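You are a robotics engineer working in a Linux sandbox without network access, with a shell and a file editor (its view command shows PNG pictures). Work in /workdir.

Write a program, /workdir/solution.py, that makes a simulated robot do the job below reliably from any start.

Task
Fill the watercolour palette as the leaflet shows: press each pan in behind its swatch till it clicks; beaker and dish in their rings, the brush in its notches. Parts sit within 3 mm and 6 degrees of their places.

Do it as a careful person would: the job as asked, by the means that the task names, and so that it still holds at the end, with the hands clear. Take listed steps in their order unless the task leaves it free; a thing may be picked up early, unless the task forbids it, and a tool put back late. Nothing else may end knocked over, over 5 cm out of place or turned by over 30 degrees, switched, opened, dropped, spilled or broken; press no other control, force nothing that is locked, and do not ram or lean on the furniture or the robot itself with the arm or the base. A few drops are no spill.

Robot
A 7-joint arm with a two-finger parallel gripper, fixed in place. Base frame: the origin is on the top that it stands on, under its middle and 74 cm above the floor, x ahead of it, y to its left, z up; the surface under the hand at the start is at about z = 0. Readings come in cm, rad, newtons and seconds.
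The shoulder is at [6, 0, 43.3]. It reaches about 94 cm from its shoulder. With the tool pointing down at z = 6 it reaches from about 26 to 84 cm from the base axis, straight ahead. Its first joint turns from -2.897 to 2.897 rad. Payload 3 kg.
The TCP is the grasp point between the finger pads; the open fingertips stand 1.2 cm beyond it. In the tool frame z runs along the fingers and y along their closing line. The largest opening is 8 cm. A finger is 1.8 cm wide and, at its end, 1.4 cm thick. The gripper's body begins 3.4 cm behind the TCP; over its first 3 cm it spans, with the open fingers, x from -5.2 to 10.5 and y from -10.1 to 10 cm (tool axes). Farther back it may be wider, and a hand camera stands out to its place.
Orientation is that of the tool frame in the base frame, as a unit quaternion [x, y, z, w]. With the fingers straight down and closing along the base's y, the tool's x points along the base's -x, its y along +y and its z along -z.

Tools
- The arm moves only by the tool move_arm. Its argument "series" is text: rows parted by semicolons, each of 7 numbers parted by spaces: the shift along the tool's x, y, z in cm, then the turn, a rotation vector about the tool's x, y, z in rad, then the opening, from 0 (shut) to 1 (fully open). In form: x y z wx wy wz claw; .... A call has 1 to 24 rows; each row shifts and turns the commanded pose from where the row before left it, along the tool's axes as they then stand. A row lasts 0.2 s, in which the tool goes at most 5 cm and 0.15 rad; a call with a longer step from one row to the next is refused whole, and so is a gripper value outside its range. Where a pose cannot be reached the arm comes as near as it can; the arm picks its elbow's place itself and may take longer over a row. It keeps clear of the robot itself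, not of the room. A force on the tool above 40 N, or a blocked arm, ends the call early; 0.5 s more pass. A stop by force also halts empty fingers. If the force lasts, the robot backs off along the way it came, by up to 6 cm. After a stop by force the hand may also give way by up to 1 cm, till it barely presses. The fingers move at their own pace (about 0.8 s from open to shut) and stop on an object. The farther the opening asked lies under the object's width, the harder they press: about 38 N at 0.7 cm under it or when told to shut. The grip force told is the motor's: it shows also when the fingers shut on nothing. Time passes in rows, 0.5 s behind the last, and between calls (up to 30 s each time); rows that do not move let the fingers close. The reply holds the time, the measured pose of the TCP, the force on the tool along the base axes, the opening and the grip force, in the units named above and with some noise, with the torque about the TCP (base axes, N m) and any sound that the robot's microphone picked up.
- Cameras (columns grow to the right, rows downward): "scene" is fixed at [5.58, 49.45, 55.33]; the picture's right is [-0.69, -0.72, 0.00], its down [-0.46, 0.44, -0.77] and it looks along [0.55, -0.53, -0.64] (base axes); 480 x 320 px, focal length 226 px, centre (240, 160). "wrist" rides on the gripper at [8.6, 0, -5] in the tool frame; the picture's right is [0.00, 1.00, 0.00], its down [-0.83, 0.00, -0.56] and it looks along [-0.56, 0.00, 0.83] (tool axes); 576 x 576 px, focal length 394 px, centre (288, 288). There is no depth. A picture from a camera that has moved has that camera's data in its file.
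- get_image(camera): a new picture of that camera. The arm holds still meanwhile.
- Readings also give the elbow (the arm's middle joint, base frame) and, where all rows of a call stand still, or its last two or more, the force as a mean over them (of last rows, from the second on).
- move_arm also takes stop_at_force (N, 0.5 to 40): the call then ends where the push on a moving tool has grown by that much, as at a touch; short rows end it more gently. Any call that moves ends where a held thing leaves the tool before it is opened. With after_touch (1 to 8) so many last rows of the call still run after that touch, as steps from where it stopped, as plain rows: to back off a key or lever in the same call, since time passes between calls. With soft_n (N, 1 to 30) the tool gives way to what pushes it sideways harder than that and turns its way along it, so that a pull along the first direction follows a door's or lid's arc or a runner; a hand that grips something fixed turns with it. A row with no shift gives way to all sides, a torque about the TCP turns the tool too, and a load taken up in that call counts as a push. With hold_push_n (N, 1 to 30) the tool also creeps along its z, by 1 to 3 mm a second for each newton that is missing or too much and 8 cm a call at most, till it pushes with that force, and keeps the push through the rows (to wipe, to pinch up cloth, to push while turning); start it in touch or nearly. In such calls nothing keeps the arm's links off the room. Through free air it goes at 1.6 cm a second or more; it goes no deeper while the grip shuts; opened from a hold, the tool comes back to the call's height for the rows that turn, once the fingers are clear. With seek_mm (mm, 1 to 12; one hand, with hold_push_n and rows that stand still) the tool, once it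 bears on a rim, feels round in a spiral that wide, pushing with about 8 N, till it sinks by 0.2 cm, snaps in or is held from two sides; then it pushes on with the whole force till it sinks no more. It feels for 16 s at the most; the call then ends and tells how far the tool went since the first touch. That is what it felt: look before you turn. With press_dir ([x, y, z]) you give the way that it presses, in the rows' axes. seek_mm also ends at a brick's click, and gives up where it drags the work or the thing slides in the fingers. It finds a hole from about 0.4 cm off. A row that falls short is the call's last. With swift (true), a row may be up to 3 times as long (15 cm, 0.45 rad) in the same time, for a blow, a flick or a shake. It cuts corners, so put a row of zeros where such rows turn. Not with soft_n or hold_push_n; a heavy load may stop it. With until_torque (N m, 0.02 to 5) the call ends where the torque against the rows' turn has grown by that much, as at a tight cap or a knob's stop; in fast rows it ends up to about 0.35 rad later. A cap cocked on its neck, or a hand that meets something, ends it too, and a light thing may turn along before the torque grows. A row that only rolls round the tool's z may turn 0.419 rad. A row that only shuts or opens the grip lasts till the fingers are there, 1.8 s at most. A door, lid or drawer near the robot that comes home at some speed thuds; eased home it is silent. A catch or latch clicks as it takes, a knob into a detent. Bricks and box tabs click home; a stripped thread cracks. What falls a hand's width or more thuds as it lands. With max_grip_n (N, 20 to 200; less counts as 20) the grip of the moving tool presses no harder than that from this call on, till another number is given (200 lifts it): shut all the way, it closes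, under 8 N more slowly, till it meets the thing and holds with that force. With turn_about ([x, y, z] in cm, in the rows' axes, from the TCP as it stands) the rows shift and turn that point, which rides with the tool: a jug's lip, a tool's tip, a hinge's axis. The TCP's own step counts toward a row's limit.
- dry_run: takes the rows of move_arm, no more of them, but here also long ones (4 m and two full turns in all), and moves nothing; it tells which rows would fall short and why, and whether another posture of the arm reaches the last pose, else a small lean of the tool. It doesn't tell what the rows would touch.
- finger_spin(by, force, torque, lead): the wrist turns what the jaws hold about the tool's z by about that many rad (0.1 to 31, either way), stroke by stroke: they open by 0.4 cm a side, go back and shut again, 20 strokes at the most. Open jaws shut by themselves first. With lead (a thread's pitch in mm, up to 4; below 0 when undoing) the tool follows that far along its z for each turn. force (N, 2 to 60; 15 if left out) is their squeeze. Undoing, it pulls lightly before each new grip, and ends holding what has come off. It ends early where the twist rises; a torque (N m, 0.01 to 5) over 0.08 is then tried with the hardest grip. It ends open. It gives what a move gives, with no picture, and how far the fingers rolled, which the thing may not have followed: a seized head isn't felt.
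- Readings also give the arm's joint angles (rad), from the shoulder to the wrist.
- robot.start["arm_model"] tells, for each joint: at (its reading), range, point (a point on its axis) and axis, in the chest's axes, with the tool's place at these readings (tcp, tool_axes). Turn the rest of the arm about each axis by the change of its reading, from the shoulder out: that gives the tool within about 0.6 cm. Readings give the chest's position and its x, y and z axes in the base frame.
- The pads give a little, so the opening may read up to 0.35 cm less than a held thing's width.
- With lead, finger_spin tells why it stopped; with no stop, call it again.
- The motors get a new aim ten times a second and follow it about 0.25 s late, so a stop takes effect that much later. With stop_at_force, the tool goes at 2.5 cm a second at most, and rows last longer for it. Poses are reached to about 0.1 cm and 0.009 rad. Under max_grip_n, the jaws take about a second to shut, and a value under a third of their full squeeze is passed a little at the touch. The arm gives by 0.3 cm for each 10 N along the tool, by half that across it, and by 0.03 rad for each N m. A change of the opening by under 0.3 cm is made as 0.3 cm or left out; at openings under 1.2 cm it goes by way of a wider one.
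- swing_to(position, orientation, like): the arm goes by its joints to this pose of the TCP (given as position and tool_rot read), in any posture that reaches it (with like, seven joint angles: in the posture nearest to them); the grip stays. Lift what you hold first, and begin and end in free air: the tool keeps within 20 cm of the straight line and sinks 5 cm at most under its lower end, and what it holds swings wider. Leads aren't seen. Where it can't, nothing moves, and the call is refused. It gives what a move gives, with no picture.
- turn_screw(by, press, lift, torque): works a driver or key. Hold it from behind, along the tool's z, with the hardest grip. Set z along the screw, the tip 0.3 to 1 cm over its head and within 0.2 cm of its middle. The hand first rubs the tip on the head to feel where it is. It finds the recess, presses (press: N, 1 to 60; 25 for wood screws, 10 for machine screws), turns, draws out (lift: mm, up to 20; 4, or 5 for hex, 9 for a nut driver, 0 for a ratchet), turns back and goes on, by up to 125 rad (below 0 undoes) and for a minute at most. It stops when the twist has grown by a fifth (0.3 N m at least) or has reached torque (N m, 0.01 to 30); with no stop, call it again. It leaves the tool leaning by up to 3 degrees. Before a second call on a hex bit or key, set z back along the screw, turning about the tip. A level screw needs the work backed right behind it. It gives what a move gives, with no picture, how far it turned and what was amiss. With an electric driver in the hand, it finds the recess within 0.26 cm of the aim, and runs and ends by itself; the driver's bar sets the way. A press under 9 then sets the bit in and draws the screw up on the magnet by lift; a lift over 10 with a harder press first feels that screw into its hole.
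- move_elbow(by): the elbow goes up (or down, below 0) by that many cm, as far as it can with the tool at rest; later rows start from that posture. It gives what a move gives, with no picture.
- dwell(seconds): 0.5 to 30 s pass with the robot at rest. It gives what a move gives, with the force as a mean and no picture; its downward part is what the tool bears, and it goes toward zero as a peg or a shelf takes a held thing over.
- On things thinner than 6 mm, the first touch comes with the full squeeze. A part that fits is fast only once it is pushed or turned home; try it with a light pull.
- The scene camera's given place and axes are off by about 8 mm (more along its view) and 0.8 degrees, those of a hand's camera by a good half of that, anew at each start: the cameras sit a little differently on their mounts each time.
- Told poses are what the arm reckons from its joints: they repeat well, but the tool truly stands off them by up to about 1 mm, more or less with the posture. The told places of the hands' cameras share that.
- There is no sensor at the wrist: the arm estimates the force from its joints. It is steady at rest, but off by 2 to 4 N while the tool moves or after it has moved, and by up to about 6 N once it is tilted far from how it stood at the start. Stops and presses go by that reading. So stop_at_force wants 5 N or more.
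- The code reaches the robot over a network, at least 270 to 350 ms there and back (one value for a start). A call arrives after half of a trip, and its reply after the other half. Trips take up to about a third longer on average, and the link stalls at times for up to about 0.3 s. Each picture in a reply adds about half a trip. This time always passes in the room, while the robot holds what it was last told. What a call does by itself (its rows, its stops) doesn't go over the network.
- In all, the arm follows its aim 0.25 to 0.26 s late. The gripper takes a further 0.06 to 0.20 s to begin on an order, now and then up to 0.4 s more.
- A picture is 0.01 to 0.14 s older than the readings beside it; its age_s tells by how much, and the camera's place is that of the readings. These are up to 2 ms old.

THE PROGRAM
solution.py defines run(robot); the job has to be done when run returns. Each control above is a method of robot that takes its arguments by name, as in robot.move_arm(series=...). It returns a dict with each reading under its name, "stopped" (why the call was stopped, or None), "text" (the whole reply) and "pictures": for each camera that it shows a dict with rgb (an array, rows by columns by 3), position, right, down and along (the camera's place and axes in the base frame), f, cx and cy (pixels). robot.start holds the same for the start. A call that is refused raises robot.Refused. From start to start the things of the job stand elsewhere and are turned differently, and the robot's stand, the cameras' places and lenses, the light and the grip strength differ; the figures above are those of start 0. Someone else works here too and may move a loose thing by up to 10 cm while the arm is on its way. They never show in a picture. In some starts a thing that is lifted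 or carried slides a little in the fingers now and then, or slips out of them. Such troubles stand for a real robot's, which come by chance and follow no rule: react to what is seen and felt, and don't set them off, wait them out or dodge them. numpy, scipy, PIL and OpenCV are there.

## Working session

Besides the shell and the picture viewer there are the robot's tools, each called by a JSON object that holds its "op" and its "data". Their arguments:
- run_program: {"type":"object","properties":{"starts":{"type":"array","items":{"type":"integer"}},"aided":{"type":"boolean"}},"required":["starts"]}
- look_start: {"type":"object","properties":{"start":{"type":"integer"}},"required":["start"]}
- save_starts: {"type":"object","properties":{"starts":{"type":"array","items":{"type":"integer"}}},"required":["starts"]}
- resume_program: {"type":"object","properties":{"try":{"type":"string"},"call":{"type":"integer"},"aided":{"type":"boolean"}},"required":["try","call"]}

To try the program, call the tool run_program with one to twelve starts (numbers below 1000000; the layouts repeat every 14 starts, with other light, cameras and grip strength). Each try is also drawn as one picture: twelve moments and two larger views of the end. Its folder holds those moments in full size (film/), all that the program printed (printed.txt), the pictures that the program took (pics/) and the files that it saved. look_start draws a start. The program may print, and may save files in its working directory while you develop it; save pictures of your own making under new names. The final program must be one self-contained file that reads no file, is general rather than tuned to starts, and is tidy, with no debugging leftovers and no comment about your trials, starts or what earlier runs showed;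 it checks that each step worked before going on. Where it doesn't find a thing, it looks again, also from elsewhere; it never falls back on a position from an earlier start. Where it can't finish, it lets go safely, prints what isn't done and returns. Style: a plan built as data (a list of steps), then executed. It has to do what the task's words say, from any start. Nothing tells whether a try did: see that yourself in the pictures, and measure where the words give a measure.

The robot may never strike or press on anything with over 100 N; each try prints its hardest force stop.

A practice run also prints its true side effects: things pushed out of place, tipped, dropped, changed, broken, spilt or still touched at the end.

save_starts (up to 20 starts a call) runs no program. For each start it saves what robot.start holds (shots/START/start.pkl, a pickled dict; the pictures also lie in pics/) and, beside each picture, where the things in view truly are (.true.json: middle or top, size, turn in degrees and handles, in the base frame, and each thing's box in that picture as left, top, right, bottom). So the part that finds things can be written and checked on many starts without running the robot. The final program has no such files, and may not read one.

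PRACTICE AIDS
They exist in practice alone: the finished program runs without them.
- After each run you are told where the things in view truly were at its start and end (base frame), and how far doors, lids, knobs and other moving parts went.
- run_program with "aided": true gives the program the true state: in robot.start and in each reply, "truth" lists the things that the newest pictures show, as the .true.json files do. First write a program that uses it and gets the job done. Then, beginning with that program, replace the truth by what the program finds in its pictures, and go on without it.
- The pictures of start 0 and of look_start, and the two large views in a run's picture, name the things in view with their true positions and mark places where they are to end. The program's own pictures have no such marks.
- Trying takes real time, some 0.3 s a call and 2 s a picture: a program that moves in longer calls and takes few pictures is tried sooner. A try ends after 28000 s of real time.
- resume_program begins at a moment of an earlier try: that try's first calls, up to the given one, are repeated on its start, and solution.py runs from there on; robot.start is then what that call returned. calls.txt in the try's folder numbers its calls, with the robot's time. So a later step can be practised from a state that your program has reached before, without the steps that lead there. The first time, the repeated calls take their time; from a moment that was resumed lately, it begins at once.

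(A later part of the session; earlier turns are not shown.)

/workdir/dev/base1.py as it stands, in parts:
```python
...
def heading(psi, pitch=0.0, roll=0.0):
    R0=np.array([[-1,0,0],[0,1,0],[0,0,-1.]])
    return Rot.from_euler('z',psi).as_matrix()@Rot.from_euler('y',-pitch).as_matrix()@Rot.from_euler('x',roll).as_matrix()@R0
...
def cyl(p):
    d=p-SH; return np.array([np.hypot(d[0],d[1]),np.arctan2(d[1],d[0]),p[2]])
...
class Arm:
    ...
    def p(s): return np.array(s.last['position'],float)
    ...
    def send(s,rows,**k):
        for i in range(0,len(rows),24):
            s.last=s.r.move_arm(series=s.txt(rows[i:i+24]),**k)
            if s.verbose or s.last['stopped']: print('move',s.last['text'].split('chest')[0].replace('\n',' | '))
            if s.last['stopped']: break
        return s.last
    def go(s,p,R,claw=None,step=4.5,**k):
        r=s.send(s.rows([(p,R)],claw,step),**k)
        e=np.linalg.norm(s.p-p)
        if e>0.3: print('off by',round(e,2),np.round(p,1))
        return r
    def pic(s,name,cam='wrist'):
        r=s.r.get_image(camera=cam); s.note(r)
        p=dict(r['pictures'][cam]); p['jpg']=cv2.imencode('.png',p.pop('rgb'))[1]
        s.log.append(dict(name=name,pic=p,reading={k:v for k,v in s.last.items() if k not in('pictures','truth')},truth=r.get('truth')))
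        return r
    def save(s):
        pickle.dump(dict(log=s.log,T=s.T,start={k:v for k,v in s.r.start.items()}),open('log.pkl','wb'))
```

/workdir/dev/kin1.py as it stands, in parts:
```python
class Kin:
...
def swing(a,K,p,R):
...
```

View /workdir/tmp/a.png

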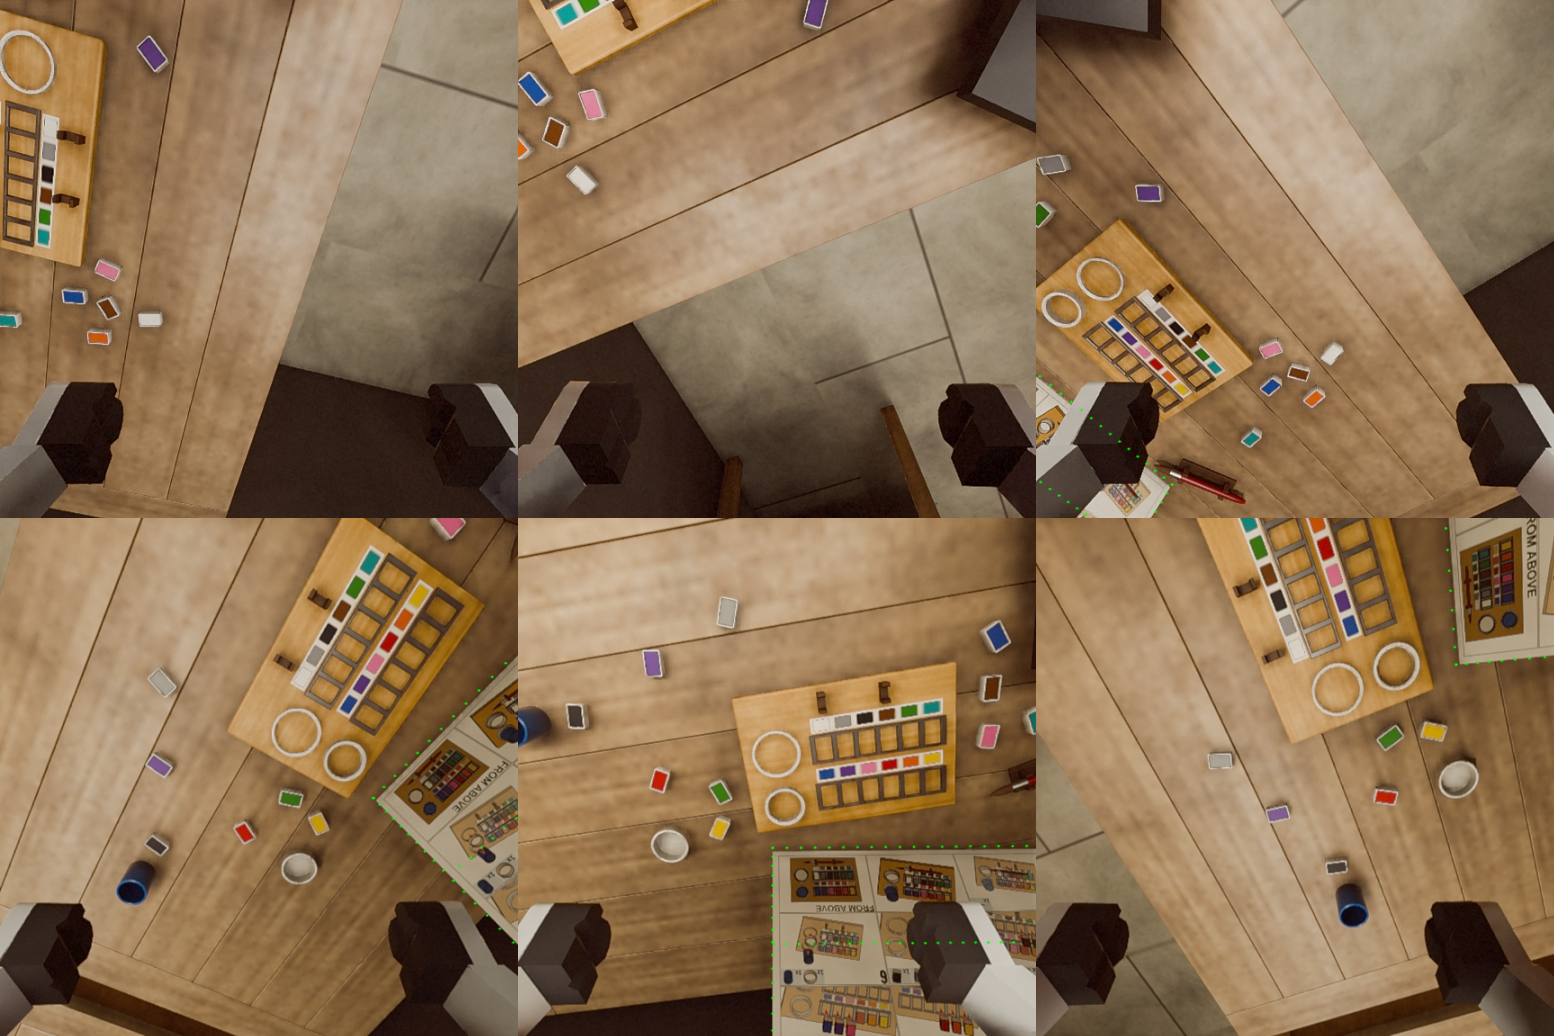

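```bash
cd /workdir && ls -la . src dev runs && cat src/*.py
```

```text
.:
total 48
drwxr-xr-x  9 agent agent 4096 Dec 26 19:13 .
drwxr-xr-x 22 root  root  4096 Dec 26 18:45 ..
drwxr-xr-x  2 agent agent 4096 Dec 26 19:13 dev
drwxr-xr-x  2 agent agent 4096 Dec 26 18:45 pics
drwxr-xr-x 16 agent agent 4096 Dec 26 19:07 runs
drwxr-xr-x 16 agent agent 4096 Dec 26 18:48 shots
-rw-r--r--  1 agent agent 6666 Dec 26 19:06 solution.py
drwxr-xr-x  2 agent agent 4096 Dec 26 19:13 src
drwxr-xr-x  3 agent agent 4096 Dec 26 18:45 start0
drwxr-xr-x  2 agent agent 4096 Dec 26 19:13 tmp

dev:
total 32
drwxr-xr-x 2 agent agent 4096 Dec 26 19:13 .
drwxr-xr-x 9 agent agent 4096 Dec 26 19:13 ..
-rw-r--r-- 1 agent agent 1829 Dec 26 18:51 base0.py
-rw-r--r-- 1 agent agent 2902 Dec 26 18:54 base1.py
-rw-r--r-- 1 agent agent 3842 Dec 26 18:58 cal0.py
-rw-r--r-- 1 agent agent 2483 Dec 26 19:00 kin1.py
-rw-r--r-- 1 agent agent 1062 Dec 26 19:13 ld.py
-rw-r--r-- 1 agent agent 1490 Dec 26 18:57 u.py

runs:
total 64
drwxr-xr-x 16 agent agent 4096 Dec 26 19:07 .
drwxr-xr-x  9 agent agent 4096 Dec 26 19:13 ..
drwxr-xr-x  3 agent agent 4096 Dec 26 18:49 002_start1
drwxr-xr-x  4 agent agent 4096 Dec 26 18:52 003_start0
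drwxr-xr-x  4 agent agent 4096 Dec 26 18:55 004_start0
drwxr-xr-x  4 agent agent 4096 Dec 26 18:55 004_start2
drwxr-xr-x  4 agent agent 4096 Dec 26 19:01 005_start0
drwxr-xr-x  4 agent agent 4096 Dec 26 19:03 006_start14
drwxr-xr-x  4 agent agent 4096 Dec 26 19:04 006_start15
drwxr-xr-x  4 agent agent 4096 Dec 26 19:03 006_start16
drwxr-xr-x  4 agent agent 4096 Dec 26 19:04 006_start17
drwxr-xr-x  4 agent agent 4096 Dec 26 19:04 006_start18
drwxr-xr-x  4 agent agent 4096 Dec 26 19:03 006_start19
drwxr-xr-x  4 agent agent 4096 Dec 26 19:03 006_start20
drwxr-xr-x  4 agent agent 4096 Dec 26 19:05 007_start13
drwxr-xr-x  4 agent agent 4096 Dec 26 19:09 008_start0

src:
total 28
drwxr-xr-x 2 agent agent 4096 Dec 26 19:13 .
drwxr-xr-x 9 agent agent 4096 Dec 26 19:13 ..
-rw-r--r-- 1 agent agent 1382 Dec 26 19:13 10_head.py
-rw-r--r-- 1 agent agent 2362 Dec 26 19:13 20_geom.py
-rw-r--r-- 1 agent agent 8763 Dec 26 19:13 30_view.py
"""Fill the watercolour palette: twelve pans, the beaker, the dish and the brush.

The wrist camera finds the board, is calibrated on its swatches and then finds the loose
things.  Each step of PLAN fetches one thing, measures how it sits in the fingers, sets it
into its place and checks the result.  Lengths are in cm, angles in rad.
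"""
import itertools
from dataclasses import dataclass, field

import cv2
import numpy as np
from scipy.ndimage import map_coordinates
from scipy.optimize import least_squares, linear_sum_assignment
from scipy.spatial.transform import Rotation

# ---------------------------------------------------------------------------------------
# The kit.  Board frame: origin in the middle of its top, x toward the rings, y to the back.
# ---------------------------------------------------------------------------------------

PAINTS = {
    "yellow": (235, 180, 25), "orange": (235, 85, 15), "red": (195, 15, 12),
    "pink": (240, 115, 150), "purple": (92, 45, 135), "blue": (22, 65, 155),
    "teal": (40, 165, 150), "green": (60, 145, 30), "brown": (115, 52, 22),
    "black": (38, 30, 30), "grey": (160, 152, 150), "white": (232, 224, 212),
}
BOARD_TOP = 1.8
PITCH = 2.9
COLUMNS = -3.95 + PITCH * (np.arange(6) - 2.5)
BAYS = np.array([(x, y, 0.0) for y in (5.5, -1.5) for x in COLUMNS])
SWATCHES = BAYS - (0.0, 3.26, 0.0)
SWATCH_HALF = (1.09, 0.76)


# ---------------------------------------------------------------------------------------
# Geometry.  Poses are 4 x 4 matrices; most helpers also take stacks of them.
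# ---------------------------------------------------------------------------------------

FINGERS_DOWN = np.diag([-1.0, 1.0, -1.0, 1.0])


def wrap(angle, period=2 * np.pi):
    return (angle + period / 2) % period - period / 2


def pose(x=0.0, y=0.0, z=0.0, yaw=0.0, pitch=0.0, roll=0.0):
    """A shift and a turn; a positive pitch lifts the x axis."""
    x, y, z, yaw, pitch, roll = np.broadcast_arrays(x, y, z, yaw, pitch, roll)
    cy, sy, cp, sp, cr, sr = (f(a) for a in (yaw, -pitch, roll) for f in (np.cos, np.sin))
    zero = np.zeros(x.shape)
    cells = [cy * cp, cy * sp * sr - sy * cr, cy * sp * cr + sy * sr, x,
             sy * cp, sy * sp * sr + cy * cr, sy * sp * cr - cy * sr, y,
             -sp, cp * sr, cp * cr, z,
             zero, zero, zero, zero + 1]
    return np.stack(cells, -1).reshape(x.shape + (4, 4))


def numbers(T):
    """The six arguments of pose() that give T."""
    return np.stack([T[..., 0, 3], T[..., 1, 3], T[..., 2, 3],
                     np.arctan2(T[..., 1, 0], T[..., 0, 0]),
                     np.arcsin(np.clip(T[..., 2, 0], -1, 1)),
                     np.arctan2(T[..., 2, 1], T[..., 2, 2])], -1)


def frame(axes, origin):
    T = np.eye(4)
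    T[:3, :3], T[:3, 3] = Rotation.from_matrix(axes).as_matrix(), origin
    return T


def apply(T, points):
    """Points (n, 3) under a pose or a stack of poses."""
    return np.asarray(points, float) @ np.swapaxes(T[..., :3, :3], -1, -2) + T[..., None, :3, 3]


def inv(T):
    return np.linalg.inv(T)


def grid(*axes):
    return np.array(list(itertools.product(*axes)), float)


def steps(half, step):
    """Values from -half to half, zero among them."""
    n = int(round(half / step))
    return np.arange(-n, n + 1) * step


def circle(radius, z, n=36):
    a = np.linspace(0, 2 * np.pi, n, endpoint=False)
    return np.c_[radius * np.cos(a), radius * np.sin(a), np.full(n, z)]


def rectangle(half_x, half_y, z, along_x, along_y):
    """Points on the four sides of a level rectangle, at the given places along them."""
    return np.array([(x, s * half_y, z) for s in (-1, 1) for x in along_x]
                    + [(s * half_x, y, z) for s in (-1, 1) for y in along_y])


# ---------------------------------------------------------------------------------------
# Pictures
# ---------------------------------------------------------------------------------------

def finger_blocks(opening):
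    """Corner points of the tip and the shank of both fingers, in the tool frame."""
    w = opening / 2
    tip = grid((-0.9, 0.9), (w, w + 1.46), (-0.7, 1.22))
    shank = np.vstack([grid((-1.0, 1.0), (w + 0.5, w + 1.6), (-0.5,)),
                       grid((-1.1, 1.1), (w + 1.3, w + 3.0), (-2.3, -3.6))])
    return [block * (1, side, 1) for block in (tip, shank) for side in (-1, 1)]


class View:
    """A wrist picture, with the camera's pose and what the fingers hide."""

    def __init__(self, picture, tool, opening, mount):
        self.rgb = picture["rgb"].astype(np.float32)
        self.f, self.centre = picture["f"], np.array([picture["cx"], picture["cy"]]) - 0.5
        axes = np.array([picture[k] for k in ("right", "down", "along")]).T
        self.told, self.tool, self.opening = frame(axes, picture["position"]), tool, opening
        self.channels = {}
        self.remount(mount)

    def remount(self, mount):
        """Take up a new estimate of how the camera sits on its mount."""
        self.camera = self.told @ mount
        hidden = np.zeros(self.rgb.shape[:2], np.uint8)
        for block in finger_blocks(self.opening):
            corners = self.project(apply(self.tool, block)).round().astype(np.int32)
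            cv2.fillConvexPoly(hidden, cv2.convexHull(corners), 1)
        self.clear = 1 - cv2.dilate(hidden, np.ones((9, 9), np.uint8))

    @property
    def eye(self):
        return self.camera[:3, 3]

    def project(self, points, camera=None):
        camera = self.camera if camera is None else camera
        local = (points - camera[:3, 3]) @ camera[:3, :3]
        return local[..., :2] / np.maximum(local[..., 2:], 0.01) * self.f + self.centre

    def pixel_size(self, point):
        return np.linalg.norm(point - self.eye) / self.f

    def read(self, image, points):
        """The image's values where the points appear, and zero outside the picture."""
        uv = np.clip(self.project(points), -9, 9999).astype(np.float32)
        flat = uv.reshape(-1, 2)
        padded = np.pad(flat, ((0, -len(flat) % 512), (0, 0))).reshape(-1, 512, 2)
        values = cv2.remap(image, padded, None, cv2.INTER_LINEAR)
        return values.reshape((-1,) + image.shape[2:])[:len(flat)].reshape(uv.shape[:-1] + image.shape[2:])

    def sees(self, points):
        return self.read(self.clear.astype(np.float32), points) > 0.99

    def channel(self, name):
        """A picture in which one kind of surface is bright, whatever the light."""
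        if name not in self.channels:
            r, g, b = np.moveaxis(np.log(cv2.GaussianBlur(self.rgb, (0, 0), 0.6) + 25), -1, 0)
            self.channels[name] = {"white": np.minimum(np.minimum(r, g), b), "blue": b - r,
                                   "red": r - g, "cool": (g + b) / 2 - r}[name]
        return self.channels[name]


def level_grid(centre, half, step, z):
    """A square of points (rows, columns, 3) at height z."""
    x, y = np.meshgrid(centre[0] + steps(half, step), centre[1] + steps(half, step))
    return np.stack([x, y, np.full(x.shape, z)], -1)


def peaks(image, spacing, least, most):
    """Rows and columns of the highest local maxima."""
    top = cv2.dilate(image, np.ones((spacing, spacing), np.uint8))
    rows, columns = np.nonzero((image == top) & (image > least))
    order = np.argsort(-image[rows, columns])[:most]
    return rows[order], columns[order]


def climb(score, start, step, rounds=4):
    """Maximise score(stack of poses) over the pose numbers that have a step, ever more finely."""
    moves = grid(*[(-s, 0, s) if s else (0,) for s in step])
    best = numbers(start)
    for _ in range(rounds):
        for _ in range(4):
            values = score(pose(*(best + moves).T))
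            move = moves[np.argmax(values - 1e-9 * np.abs(moves).sum(1))]
            best = best + move
            if not move.any():
                break
        moves = moves / 2
    return pose(*best), values.max()


# ---------------------------------------------------------------------------------------
# The board
# ---------------------------------------------------------------------------------------

def spot_board(view):
    """The pose at which the row of colours matches the picture best, and how well."""
    gaps = np.delete(SWATCHES, (5, 11), 0) + (PITCH / 2, 0, 0)
    points = np.vstack([SWATCHES, gaps])
    wanted = np.log(np.array(list(PAINTS.values()) + [PAINTS["white"]] * len(gaps)) + 25.0)
    colours = np.log(cv2.GaussianBlur(view.rgb, (0, 0), 1.0) + 25)
    stress = np.eye(3) - 0.2

    def score(poses):
        where = apply(poses, points)
        seen = view.sees(where)[..., None]
        count = seen.sum(1, keepdims=True) + 1e-6
        a, b = ((c - (c * seen).sum(1, keepdims=True) / count) @ stress * seen
                for c in (view.read(colours, where), wanted[None]))
        match = (a * b).sum((1, 2)) / np.sqrt((a * a).sum((1, 2)) * (b * b).sum((1, 2)) + 1e-6)
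        return match * (count.ravel() > 0.7 * len(points))

    plane = level_grid(view.eye, 80, 0.3, BOARD_TOP)
    cool = view.read(view.channel("cool"), plane) * view.sees(plane)
    turns = pose(yaw=np.radians(np.arange(0, 360, 3)))
    guesses = [pose(*spot) @ turns @ pose(*-SWATCHES[k]) for k in (5, 6)
               for spot in plane[peaks(cv2.GaussianBlur(cool, (0, 0), 1.5), 7, 0.15, 30)]]
    if not guesses:
        return None, 0.0
    guesses = np.concatenate(guesses)
    return climb(score, guesses[np.argmax(score(guesses))], (0.3, 0.3, 0, 0.02, 0, 0), 3)


def swatch_marks(view, board, slack):
    """The middles of the swatches in view: their numbers and their pixels."""
    white = view.channel("white")
    sides = ((-0.7, -0.35, 0, 0.35, 0.7), (-0.4, -0.2, 0, 0.2, 0.4))
    inner, outer = (rectangle(SWATCH_HALF[0] + d, SWATCH_HALF[1] + d, 0, *sides) for d in (-0.12, 0.12))
    inners, outers = (np.vstack([ring + s for s in SWATCHES[:11]]) for ring in (inner, outer))

    def contrast(poses):
        a, b = apply(poses, outers), apply(poses, inners)
        return ((view.read(white, a) - view.read(white, b)) * view.sees(a) * view.sees(b)).sum(-1)

    middle = apply(board, SWATCHES).mean(0)
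    nearer = pose(*np.outer(steps(2 * slack, 0.4), (view.eye - middle) / np.linalg.norm(view.eye - middle)).T)
    shifts = (nearer[:, None] @ board @ pose(*grid(steps(slack, 0.1), steps(slack, 0.1)).T)).reshape(-1, 4, 4)
    board, _ = climb(contrast, shifts[np.argmax(contrast(shifts))], (0.06, 0.06, 0.15, 0.008, 0, 0), 2)
    offsets = steps(0.22, 0.02)
    ribs = np.stack([rectangle(SWATCH_HALF[0] + d, SWATCH_HALF[1] + d, 0, *sides) for d in offsets])
    found, pixels = [], []
    for k, middle in enumerate(SWATCHES[:11]):
        where = apply(board, ribs + middle)
        if not view.sees(where).all():
            continue
        profile = np.exp(view.read(white, where)).reshape(len(offsets), 4, -1).mean(-1)
        slope = np.gradient(profile, axis=0)
        weight = np.maximum(slope - 0.5 * slope.max(0), 0) + 1e-9
        front, back, left, right = offsets @ weight / weight.sum(0)
        rise = (profile.max(0) - profile[0]) / profile.max(0)
        if rise.min() > 0.08 and max(abs(front + back), abs(left + right)) < 0.17:
            found.append(k)
            pixels.append(view.project(apply(board, [middle + ((right - left) / 2, (back - front) / 2, 0)]))[0])
    return np.array(found, int), np.reshape(pixels, (-1, 2))


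def calibrate(views, boards):
    """The camera's offset on its mount, the board's pose and the error left in pixels.

    Each view comes with the pose at which it shows the board before calibration.
    """
    def errors(v):
        mount, place = pose(*v[:6]), pose(*v[6:])
        return np.concatenate([(view.project(apply(place, SWATCHES[found]), view.told @ mount) - pixels).ravel()
                               for view, found, pixels in sightings])

    def cost(v):
        return np.r_[errors(v), v[:3] / 1.0, v[3:6] / 0.02, (v[8] - BOARD_TOP) / 0.05]

    fit = np.r_[np.zeros(6), numbers(boards[0])[:4]]
    for slack in (0.5, 0.2):
        sightings = [(view, *swatch_marks(view, board, slack)) for view, board in zip(views, boards)]
        if sum(len(found) >= 5 for _, found, _ in sightings) < 3:
            return np.eye(4), boards[0], np.inf
        fit = least_squares(cost, fit, loss="soft_l1", x_scale="jac").x
        boards = [pose(*fit[6:])] * len(views)
        for view in views:
            view.remount(pose(*fit[:6]))
    return pose(*fit[:6]), boards[0], np.sqrt(np.mean(errors(fit) ** 2))
```

```bash
cd /workdir && cat dev/u.py dev/ld.py dev/base1.py dev/kin1.py
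```

```text
import pickle, numpy as np, cv2, json
def L(path,cam='wrist'):
    return pickle.load(open(path,'rb'))['pictures'][cam]
def tile(ims,n,out,scale=1.0):
    ims=[cv2.resize(i,None,fx=scale,fy=scale,interpolation=cv2.INTER_CUBIC if scale>1 else cv2.INTER_AREA) for i in ims]
    h=max(i.shape[0] for i in ims); w=max(i.shape[1] for i in ims)
    ims=[np.pad(i,((0,h-i.shape[0]),(0,w-i.shape[1]),(0,0))) for i in ims]
    while len(ims)%n: ims.append(ims[0]*0)
    cv2.imwrite(out,np.vstack([np.hstack(ims[i:i+n]) for i in range(0,len(ims),n)])[:,:,::-1])
def ray(p,u,v):
    d=np.array(p['along'])+np.array(p['right'])*(u-p['cx'])/p['f']+np.array(p['down'])*(v-p['cy'])/p['f']
    return np.array(p['position'],float),d
def onz(p,u,v,z):
    o,d=ray(p,u,v); return o+d*(z-o[2])/d[2]
def rect(p,img,z,x0,x1,y0,y1,s,O=np.zeros(2),yaw=0):
    xs=np.arange(x0,x1,s)+s/2; ys=np.arange(y1,y0,-s)-s/2
    X,Y=np.meshgrid(xs,ys); c,n=np.cos(yaw),np.sin(yaw)
    P=np.stack([O[0]+c*X-n*Y,O[1]+n*X+c*Y,X*0+z],-1)-p['position']
    w=P@p['along']; w=np.where(w>1,w,np.nan)
    u=P@p['right']/w*p['f']+p['cx']-.5; v=P@p['down']/w*p['f']+p['cy']-.5
    return cv2.remap(img,np.nan_to_num(u,nan=-9).astype('f4'),np.nan_to_num(v,nan=-9).astype('f4'),cv2.INTER_CUBIC)
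def ST(s): return pickle.load(open(f'/workdir/shots/{s}/start.pkl','rb'))
def LOG(run):
    d=pickle.load(open(f'/workdir/runs/{run}/log.pkl','rb'))
    for e in d['log']:
        e['pic']['rgb']=cv2.imdecode(e['pic']['jpg'],1)
    return d
import sys,glob,time; sys.path.insert(0,'/workdir/dev')
from u import *
import u
for f in sorted(glob.glob('/workdir/src/[0-9]*.py')): exec(compile(open(f).read(),f,'exec'))
np.set_printoptions(suppress=True,precision=3,linewidth=170)
def toolof(r): return frame(Rotation.from_quat(r['tool_rot']).as_matrix(),r['position'])
def views(d,mount=np.eye(4),names=None):
    out=[]
    for e in d['log']:
        if e['pic']['rgb'].shape[0]!=576 or (names and e['name'] not in names): continue
        v=View(e['pic'],toolof(e['reading']),e['reading']['grip_width'],mount); v.name=e['name']; v.e=e; out.append(v)
    return out
def dots(v,im,P,c=(0,255,0),s=1):
    for q in v.project(np.reshape(P,(-1,3))):
        if abs(q).max()<3000: cv2.circle(im,tuple(np.round(((q+.5)*s-.5)*16).astype(int)),12,c,-1,cv2.LINE_AA,4)
def calibrated(run):
    d=LOG(run); V=views(d); C=[v for v in V if v.name=='cal']
    m,B,e=calibrate(C,[spot_board(v)[0] for v in C])
    for v in V: v.remount(m)
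    return d,V,m,B,e
def tpose(t): return pose(*t['centre'],np.radians(t['yaw']))
import numpy as np, cv2, pickle, time, os, json
from scipy.spatial.transform import Rotation as Rot
SH=np.array([6.,0,0])
def heading(psi, pitch=0.0, roll=0.0):
    R0=np.array([[-1,0,0],[0,1,0],[0,0,-1.]])
    return Rot.from_euler('z',psi).as_matrix()@Rot.from_euler('y',-pitch).as_matrix()@Rot.from_euler('x',roll).as_matrix()@R0
def wrap(a): return (a+np.pi)%(2*np.pi)-np.pi
def cyl(p):
    d=p-SH; return np.array([np.hypot(d[0],d[1]),np.arctan2(d[1],d[0]),p[2]])
def uncyl(c): return SH+np.array([c[0]*np.cos(c[1]),c[0]*np.sin(c[1]),c[2]])
def angles(p,R):
    M=R@np.array([[-1,0,0],[0,1,0],[0,0,-1.]])
    psi,mp,roll=Rot.from_matrix(M).as_euler('ZYX')
    az=cyl(p)[1]
    return np.array([wrap(psi-az-np.pi/4)+np.pi/4,-mp,roll])
class Arm:
    def __init__(s,robot):
        s.r=robot; s.last=robot.start; s.claw=1.0; s.n=0; s.log=[]; s.T={}; s.verbose=False
        s.note(robot.start)
    def note(s,r):
        for t in r.get('truth',[]) or []: s.T[t['name']]=t
    @property
    def p(s): return np.array(s.last['position'],float)
    @property
    def R(s): return Rot.from_quat(s.last['tool_rot']).as_matrix()
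    def rows(s,way,claw=None,step=4.5):
        if claw is not None: s.claw=claw
        p,R=s.p,s.R; out=[]
        for p1,R1 in way:
            p1=np.array(p1,float)
            a0=np.r_[cyl(p),angles(p,R)]; a1=np.r_[cyl(p1),angles(p1,R1)]
            n=1
            while True:
                P=[a0+(a1-a0)*k/n for k in range(n+1)]
                P=[(uncyl(a[:3]),heading(a[1]+a[3],a[4],a[5])) for a in P]
                rr=[np.r_[A[1].T@(B[0]-A[0]),Rot.from_matrix(A[1].T@B[1]).as_rotvec(),s.claw] for A,B in zip(P,P[1:])]
                if max(np.linalg.norm(r[:3]) for r in rr)<=step and max(np.linalg.norm(r[3:6]) for r in rr)<=0.145 and abs(a1[3]-a0[3])/n<1: break
                n+=1
            out+=rr; p,R=p1,R1
        return out
    def txt(s,rows): return ';'.join(' '.join(f'{v:.4f}' for v in r) for r in rows)
    def send(s,rows,**k):
        for i in range(0,len(rows),24):
            s.last=s.r.move_arm(series=s.txt(rows[i:i+24]),**k)
            if s.verbose or s.last['stopped']: print('move',s.last['text'].split('chest')[0].replace('\n',' | '))
            if s.last['stopped']: break
        return s.last
    def go(s,p,R,claw=None,step=4.5,**k):
        r=s.send(s.rows([(p,R)],claw,step),**k)
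        e=np.linalg.norm(s.p-p)
        if e>0.3: print('off by',round(e,2),np.round(p,1))
        return r
    def pic(s,name,cam='wrist'):
        r=s.r.get_image(camera=cam); s.note(r)
        p=dict(r['pictures'][cam]); p['jpg']=cv2.imencode('.png',p.pop('rgb'))[1]
        s.log.append(dict(name=name,pic=p,reading={k:v for k,v in s.last.items() if k not in('pictures','truth')},truth=r.get('truth')))
        return r
    def save(s):
        pickle.dump(dict(log=s.log,T=s.T,start={k:v for k,v in s.r.start.items()}),open('log.pkl','wb'))
class Kin:
    def __init__(s,start):
        m=start['arm_model']; o=np.array(start['chest position']); A=np.array(start['chest axes']).T
        s.q0=np.array(m['at']); s.lim=np.array(m['range'])
        s.pt=np.array(m['point'])@A.T+o; s.ax=np.array(m['axis'])@A.T; s.ax/=np.linalg.norm(s.ax,axis=1)[:,None]
        s.tcp=A@m['tcp']+o; s.R0=A@np.array(m['tool_axes']).T
    def links(s,q):
        q=np.atleast_2d(q); n=len(q); R=np.tile(np.eye(3),(n,1,1)); t=np.zeros((n,3)); Rs=[];ts=[]
        for j in range(7):
            E=Rot.from_rotvec((q[:,j]-s.q0[j])[:,None]*s.ax[j]).as_matrix()
            t=t+np.einsum('nij,nj->ni',R,s.pt[j]-E@s.pt[j]); R=R@E; Rs.append(R); ts.append(t)
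        return np.stack(Rs,1),np.stack(ts,1)
    def fk(s,q):
        R,t=s.links(q); return R[:,6]@s.tcp+t[:,6],R[:,6]@s.R0
    def ik(s,p,R,seed,it=60):
        p=np.atleast_2d(p); R=np.reshape(R,(-1,3,3)); q=np.array(np.broadcast_to(seed,(len(p),7))); ref=q.copy()
        for i in range(it):
            Rs,ts=s.links(q); P=Rs[:,6]@s.tcp+ts[:,6]; Q=Rs[:,6]@s.R0
            ax=np.einsum('njab,jb->nja',Rs,s.ax); pt=np.einsum('njab,jb->nja',Rs,s.pt)+ts
            J=np.concatenate([np.cross(ax,P[:,None]-pt)/30,ax],2).transpose(0,2,1)
            e=np.c_[(p-P)/30,Rot.from_matrix(R@Q.transpose(0,2,1)).as_rotvec()]
            Ji=J.transpose(0,2,1)@np.linalg.inv(J@J.transpose(0,2,1)+1e-4*np.eye(6))
            z=np.zeros_like(q); 
            if i<it-10: z[:,2]=-0.5*(q[:,2]-ref[:,2])
            dq=(Ji@(e-(J@z[...,None])[...,0])[...,None])[...,0]+z
            dq*=np.minimum(1,0.3/(abs(dq).max(1)+1e-9))[:,None]
            q=np.clip(q+dq,s.lim[:,0]+.03,s.lim[:,1]-.03)
        P,Q=s.fk(q)
        return q,np.linalg.norm(P-p,axis=1)+30*Rot.from_matrix(R@Q.transpose(0,2,1)).magnitude()
    def solve(s,p,R):
        c=cyl(np.array(p)); a=angles(np.array(p),R)
        q,e=s.ik(p,R,[c[1],0.3,0,2.3,0,0.6,-a[0]]); return q[0],e[0]
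def swing(a,K,p,R):
    q,e=K.solve(p,R); t=a.last['t']
    if e>0.2: print('ik fail',e,np.round(p,1))
    try:
        a.last=a.r.swing_to(position=[float(v) for v in p],orientation=[float(v) for v in Rot.from_matrix(R).as_quat()],like=[float(v) for v in q])
    except a.r.Refused as x:
        print('refused',x); return False
    if a.verbose or a.last['stopped']: print('swing',round(a.last['t']-t,1),'s',(a.p-p).round(2),Rot.from_matrix(R.T@a.R).as_rotvec().round(3),(np.array(a.last['joint angles'])-q).round(3),a.last['stopped'])
    return True
```

View /workdir/start0/pics/000_scene.png

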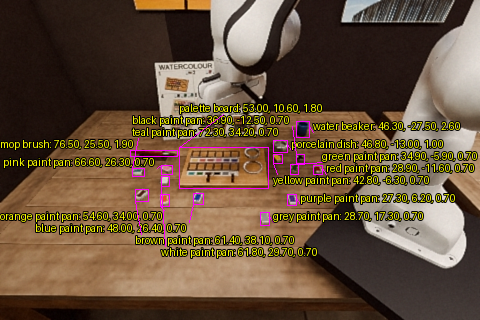

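View /workdir/start0/pics/000_wrist.png

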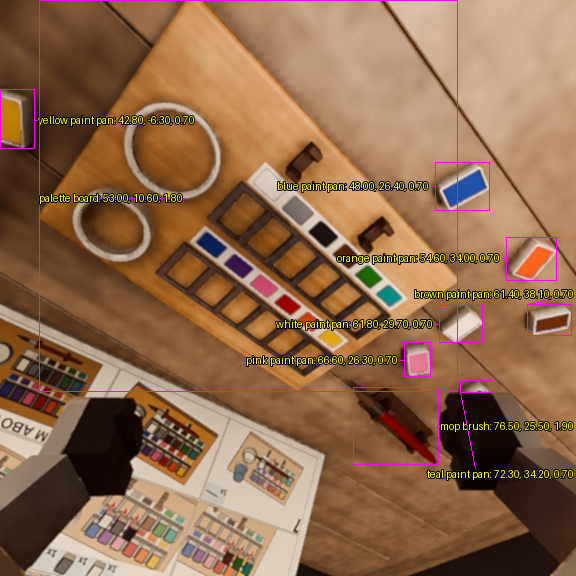

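```bash
cd /workdir && python -c "
import json,glob
for s in [0,4,6]:
    T={}
    for f in glob.glob(f'shots/{s}/pics/*.true.json'):
        d=json.load(open(f))
        for t in (d if isinstance(d,list) else d.get('things',d)): T[t['name']]=t
    if s==0:
        for t in T.values(): print(t)
"; cat runs/008_start0/calls.txt | head -20; ls runs/008_start0 runs/006_start15; python - <<'E'
import pickle
d=pickle.load(open('/workdir/shots/0/start.pkl','rb'))
print({k:v for k,v in d.items() if k not in('pictures','truth')})
E
```

```text
{'name': 'water beaker', 'centre': [46.3, -27.5, 2.6], 'size': [4.5, 4.5, 5.2], 'yaw': -5.0, 'tilt': 0, 'foot_top_z': [0.0, 5.2], 'box': [296, 121, 309, 137]}
{'name': 'porcelain dish', 'centre': [46.8, -13.0, 1.0], 'size': [5.5, 5.5, 2.0], 'yaw': -144.0, 'tilt': 0, 'foot_top_z': [0.0, 2.0], 'box': [273, 140, 287, 152]}
{'name': 'mop brush', 'centre': [76.5, 25.5, 1.9], 'size': [18.2, 1.2, 1.2], 'yaw': -140.0, 'tilt': 0, 'foot_top_z': [1.3, 2.5], 'box': [130, 150, 177, 156]}
{'name': 'yellow paint pan', 'centre': [42.8, -6.3, 0.7], 'size': [2.1, 3.2, 1.4], 'yaw': -108.0, 'tilt': 0, 'foot_top_z': [0.0, 1.4], 'box': [273, 154, 282, 163]}
{'name': 'orange paint pan', 'centre': [54.6, 34.0, 0.7], 'size': [2.1, 3.2, 1.4], 'yaw': -111.0, 'tilt': 0, 'foot_top_z': [0.0, 1.4], 'box': [160, 194, 169, 206]}
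{'name': 'red paint pan', 'centre': [28.9, -11.6, 0.7], 'size': [2.1, 3.2, 1.4], 'yaw': -131.0, 'tilt': 0, 'foot_top_z': [0.0, 1.4], 'box': [313, 165, 322, 174]}
{'name': 'pink paint pan', 'centre': [66.6, 26.3, 0.7], 'size': [2.1, 3.2, 1.4], 'yaw': -76.0, 'tilt': 0, 'foot_top_z': [0.0, 1.4], 'box': [161, 165, 172, 174]}
{'name': 'purple paint pan', 'centre': [27.3, 6.2, 0.7], 'size': [2.1, 3.2, 1.4], 'yaw': -135.0, 'tilt': 0, 'foot_top_z': [0.0, 1.4], 'box': [287, 194, 296, 205]}
{'name': 'blue paint pan', 'centre': [48.0, 26.4, 0.7], 'size': [2.1, 3.2, 1.4], 'yaw': -146.0, 'tilt': 0, 'foot_top_z': [0.0, 1.4], 'box': [193, 193, 203, 204]}
{'name': 'teal paint pan', 'centre': [72.3, 34.2, 0.7], 'size': [2.1, 3.2, 1.4], 'yaw': 139.0, 'tilt': 0, 'foot_top_z': [0.0, 1.4], 'box': [132, 168, 144, 176]}
{'name': 'green paint pan', 'centre': [34.9, -5.9, 0.7], 'size': [2.1, 3.2, 1.4], 'yaw': -154.0, 'tilt': 0, 'foot_top_z': [0.0, 1.4], 'box': [290, 164, 298, 174]}
{'name': 'brown paint pan', 'centre': [61.4, 38.1, 0.7], 'size': [2.1, 3.2, 1.4], 'yaw': -165.0, 'tilt': 0, 'foot_top_z': [0.0, 1.4], 'box': [135, 189, 148, 201]}
{'name': 'black paint pan', 'centre': [36.9, -12.5, 0.7], 'size': [2.1, 3.2, 1.4], 'yaw': 50.0, 'tilt': 0, 'foot_top_z': [0.0, 1.4], 'box': [296, 154, 304, 163]}
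{'name': 'grey paint pan', 'centre': [28.7, 17.3, 0.7], 'size': [2.1, 3.2, 1.4], 'yaw': -131.0, 'tilt': 0, 'foot_top_z': [0.0, 1.4], 'box': [260, 212, 269, 225]}
{'name': 'white paint pan', 'centre': [61.8, 29.7, 0.7], 'size': [2.1, 3.2, 1.4], 'yaw': -129.0, 'tilt': 0, 'foot_top_z': [0.0, 1.4], 'box': [161, 176, 169, 186]}
{'name': 'palette board', 'centre': [53.0, 10.6, 1.8], 'size': [29.0, 20.0, 3.6], 'yaw': -135.0, 'tilt': 0, 'foot_top_z': [0.0, 3.6], 'box': [179, 147, 268, 188]}
1 5.2 s swing_to
2 5.5 s get_image
3 7.5 s swing_to
4 7.8 s get_image
5 10.8 s swing_to
6 11.2 s get_image
7 14.9 s swing_to
8 15.2 s get_image
9 20.5 s swing_to
10 21.6 s swing_to
11 23.1 s move_arm
12 26.0 s move_arm
13 27.3 s dwell
14 28.8 s move_arm
15 29.8 s swing_to
16 31.4 s move_arm
17 34.1 s move_arm
18 35.5 s dwell
19 37.0 s move_arm
20 39.1 s swing_to
runs/006_start15:
calls.txt
film
film.png
log.pkl
pics
printed.txt
solution.py

runs/008_start0:
calls.txt
film
film.png
log.pkl
pics
printed.txt
solution.py
{'stopped': None, 'text': 't: 0.0\nposition: [45.52, 12.72, 24.65]\ntool_rot: [0.0, 1.0, 0.0, 0.0]\nwrist_force: [0.0, 0.0, 0.0]\ntorque: [0.0, 0.0, 0.0]\ngrip_width: 8.0\ngrip_force: 0.0\njoint angles: [0.288, -0.035, 0.024, 2.677, 0.002, 0.499, 0.311]\nelbow: [12.79, 2.2, 75.19]\nchest position: [0.0, -0.0, 43.29]\nchest axes: [[1.0, 0.0, 0.0], [0.0, 1.0, 0.0], [0.0, 0.0, 1.0]]', 't': 0.0, 'position': [45.52, 12.72, 24.65], 'tool_rot': [0.0, 1.0, 0.0, 0.0], 'wrist_force': [0.0, 0.0, 0.0], 'torque': [0.0, 0.0, 0.0], 'grip_width': 8.0, 'grip_force': 0.0, 'joint angles': [0.288, -0.035, 0.024, 2.677, 0.002, 0.499, 0.311], 'elbow': [12.79, 2.2, 75.19], 'chest position': [0.0, -0.0, 43.29], 'chest axes': [[1.0, 0.0, 0.0], [0.0, 1.0, 0.0], [0.0, 0.0, 1.0]], 'arm_model': {'at': [0.28763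, -0.03456, 0.02426, 2.67803, 0.00175, 0.49864, 0.31015], 'range': [[-2.86234, 2.86234], [-1.72788, 1.72788], [-2.86234, 2.86234], [0.10472, 3.03687], [-2.86234, 2.86234], [-0.57596, 3.12414], [-3.64774, 2.07694]], 'point': [[6.0, 0.0, 0.0], [6.0, 0.0, 0.0], [4.95, -0.31, 31.58], [12.8, 2.22, 31.87], [37.17, 10.05, 2.08], [37.17, 10.05, 2.08], [45.54, 12.73, -8.63]], 'axis': [[0.0, 0.0, 1.0], [-0.2837, 0.9589, 0.0], [-0.0331, -0.0098, 0.9994], [-0.3068, 0.9518, -0.0008], [0.4549, 0.1459, -0.8785], [-0.3053, 0.9523, 0.0], [-0.0005, -0.0001, -1.0]], 'slides': [False, False, False, False, False, False, False], 'tcp': [45.54, 12.73, -18.63], 'tool_axes': [[-1.0, -0.0002, 0.0005], [-0.0002, 1.0, -0.0001], [-0.0005, -0.0001, -1.0]]}}
```

```bash
cd /workdir && cat > dev/exp1.py <<'E'
def short(r):
    s=[l for l in r['text'].split('\n') if not l.startswith(('t:','position','tool_rot','wrist_force','torque','grip_','joint','elbow','chest'))]
    return f"p={np.round(r['position'],2)} F={r['wrist_force']} T={r['torque']} w={r['grip_width']} g={r['grip_force']} {r['stopped']} {s}"
def run(robot):
    a=Arm(robot); K=Kin(robot.start)
    try:
        B=a.T['palette board']; by=np.radians(B['yaw']); bc=np.array(B['centre'])
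        RB=Rot.from_euler('z',by).as_matrix()
        names='yellow orange red pink purple blue teal green brown black grey white'.split()
        def head(p,yaw):
            az=cyl(np.array(p))[1]
            return az+(yaw-az-0.6+np.pi/2)%np.pi-np.pi/2+0.6
        for name,off in [('green',(0,0)),('blue',(0.1,0)),('white',(0,0.17)),('orange',(0.3,0))]:
            k=names.index(name); t=a.T[name+' paint pan']; p=np.array(t['centre']); R=heading(head(p,np.radians(t['yaw'])))
            a.go([a.p[0],a.p[1],16],a.R,claw=0.55)
            swing(a,K,[p[0],p[1],12],R); a.pic('hover')
            a.go([p[0],p[1],5],R); a.pic('low')
            a.go([p[0],p[1],1.82],R); a.pic('around')
            a.claw=0; a.send([[0,0,0,0,0,0,0]]); print(name,'grip',short(a.last))
            a.pic('grip')
            a.go([p[0],p[1],14],R); a.pic('lift'); print('lift',short(a.last))
            q=bc+RB@np.array([-3.95+(k%6-2.5)*2.9+off[0],(5.5 if k<6 else -1.5)+off[1],0]); R=heading(head(q,by))
            swing(a,K,[q[0],q[1],12],R); a.pic('over')
            a.go([q[0],q[1],4.6],R); a.pic('near'); print('near',short(a.last), q)
            for i in range(16):
                a.last=robot.move_arm(series='0 0 0.12 0 0 0 0'); print(i,short(a.last))
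                if abs(a.last['wrist_force'][2])>30: break
            a.pic('pressed')
            a.last=robot.move_arm(series='0 0 -0.4 0 0 0 0; 0 0 0 0 0 0 0.55');a.claw=.55; print('open',short(a.last))
            a.go(a.p+[0,0,6],R); r=a.pic('after'); print(a.T[name+' paint pan'])
    finally: a.save()
E
cat dev/base1.py dev/kin1.py dev/exp1.py > solution.py
```

```text
(no output)
```

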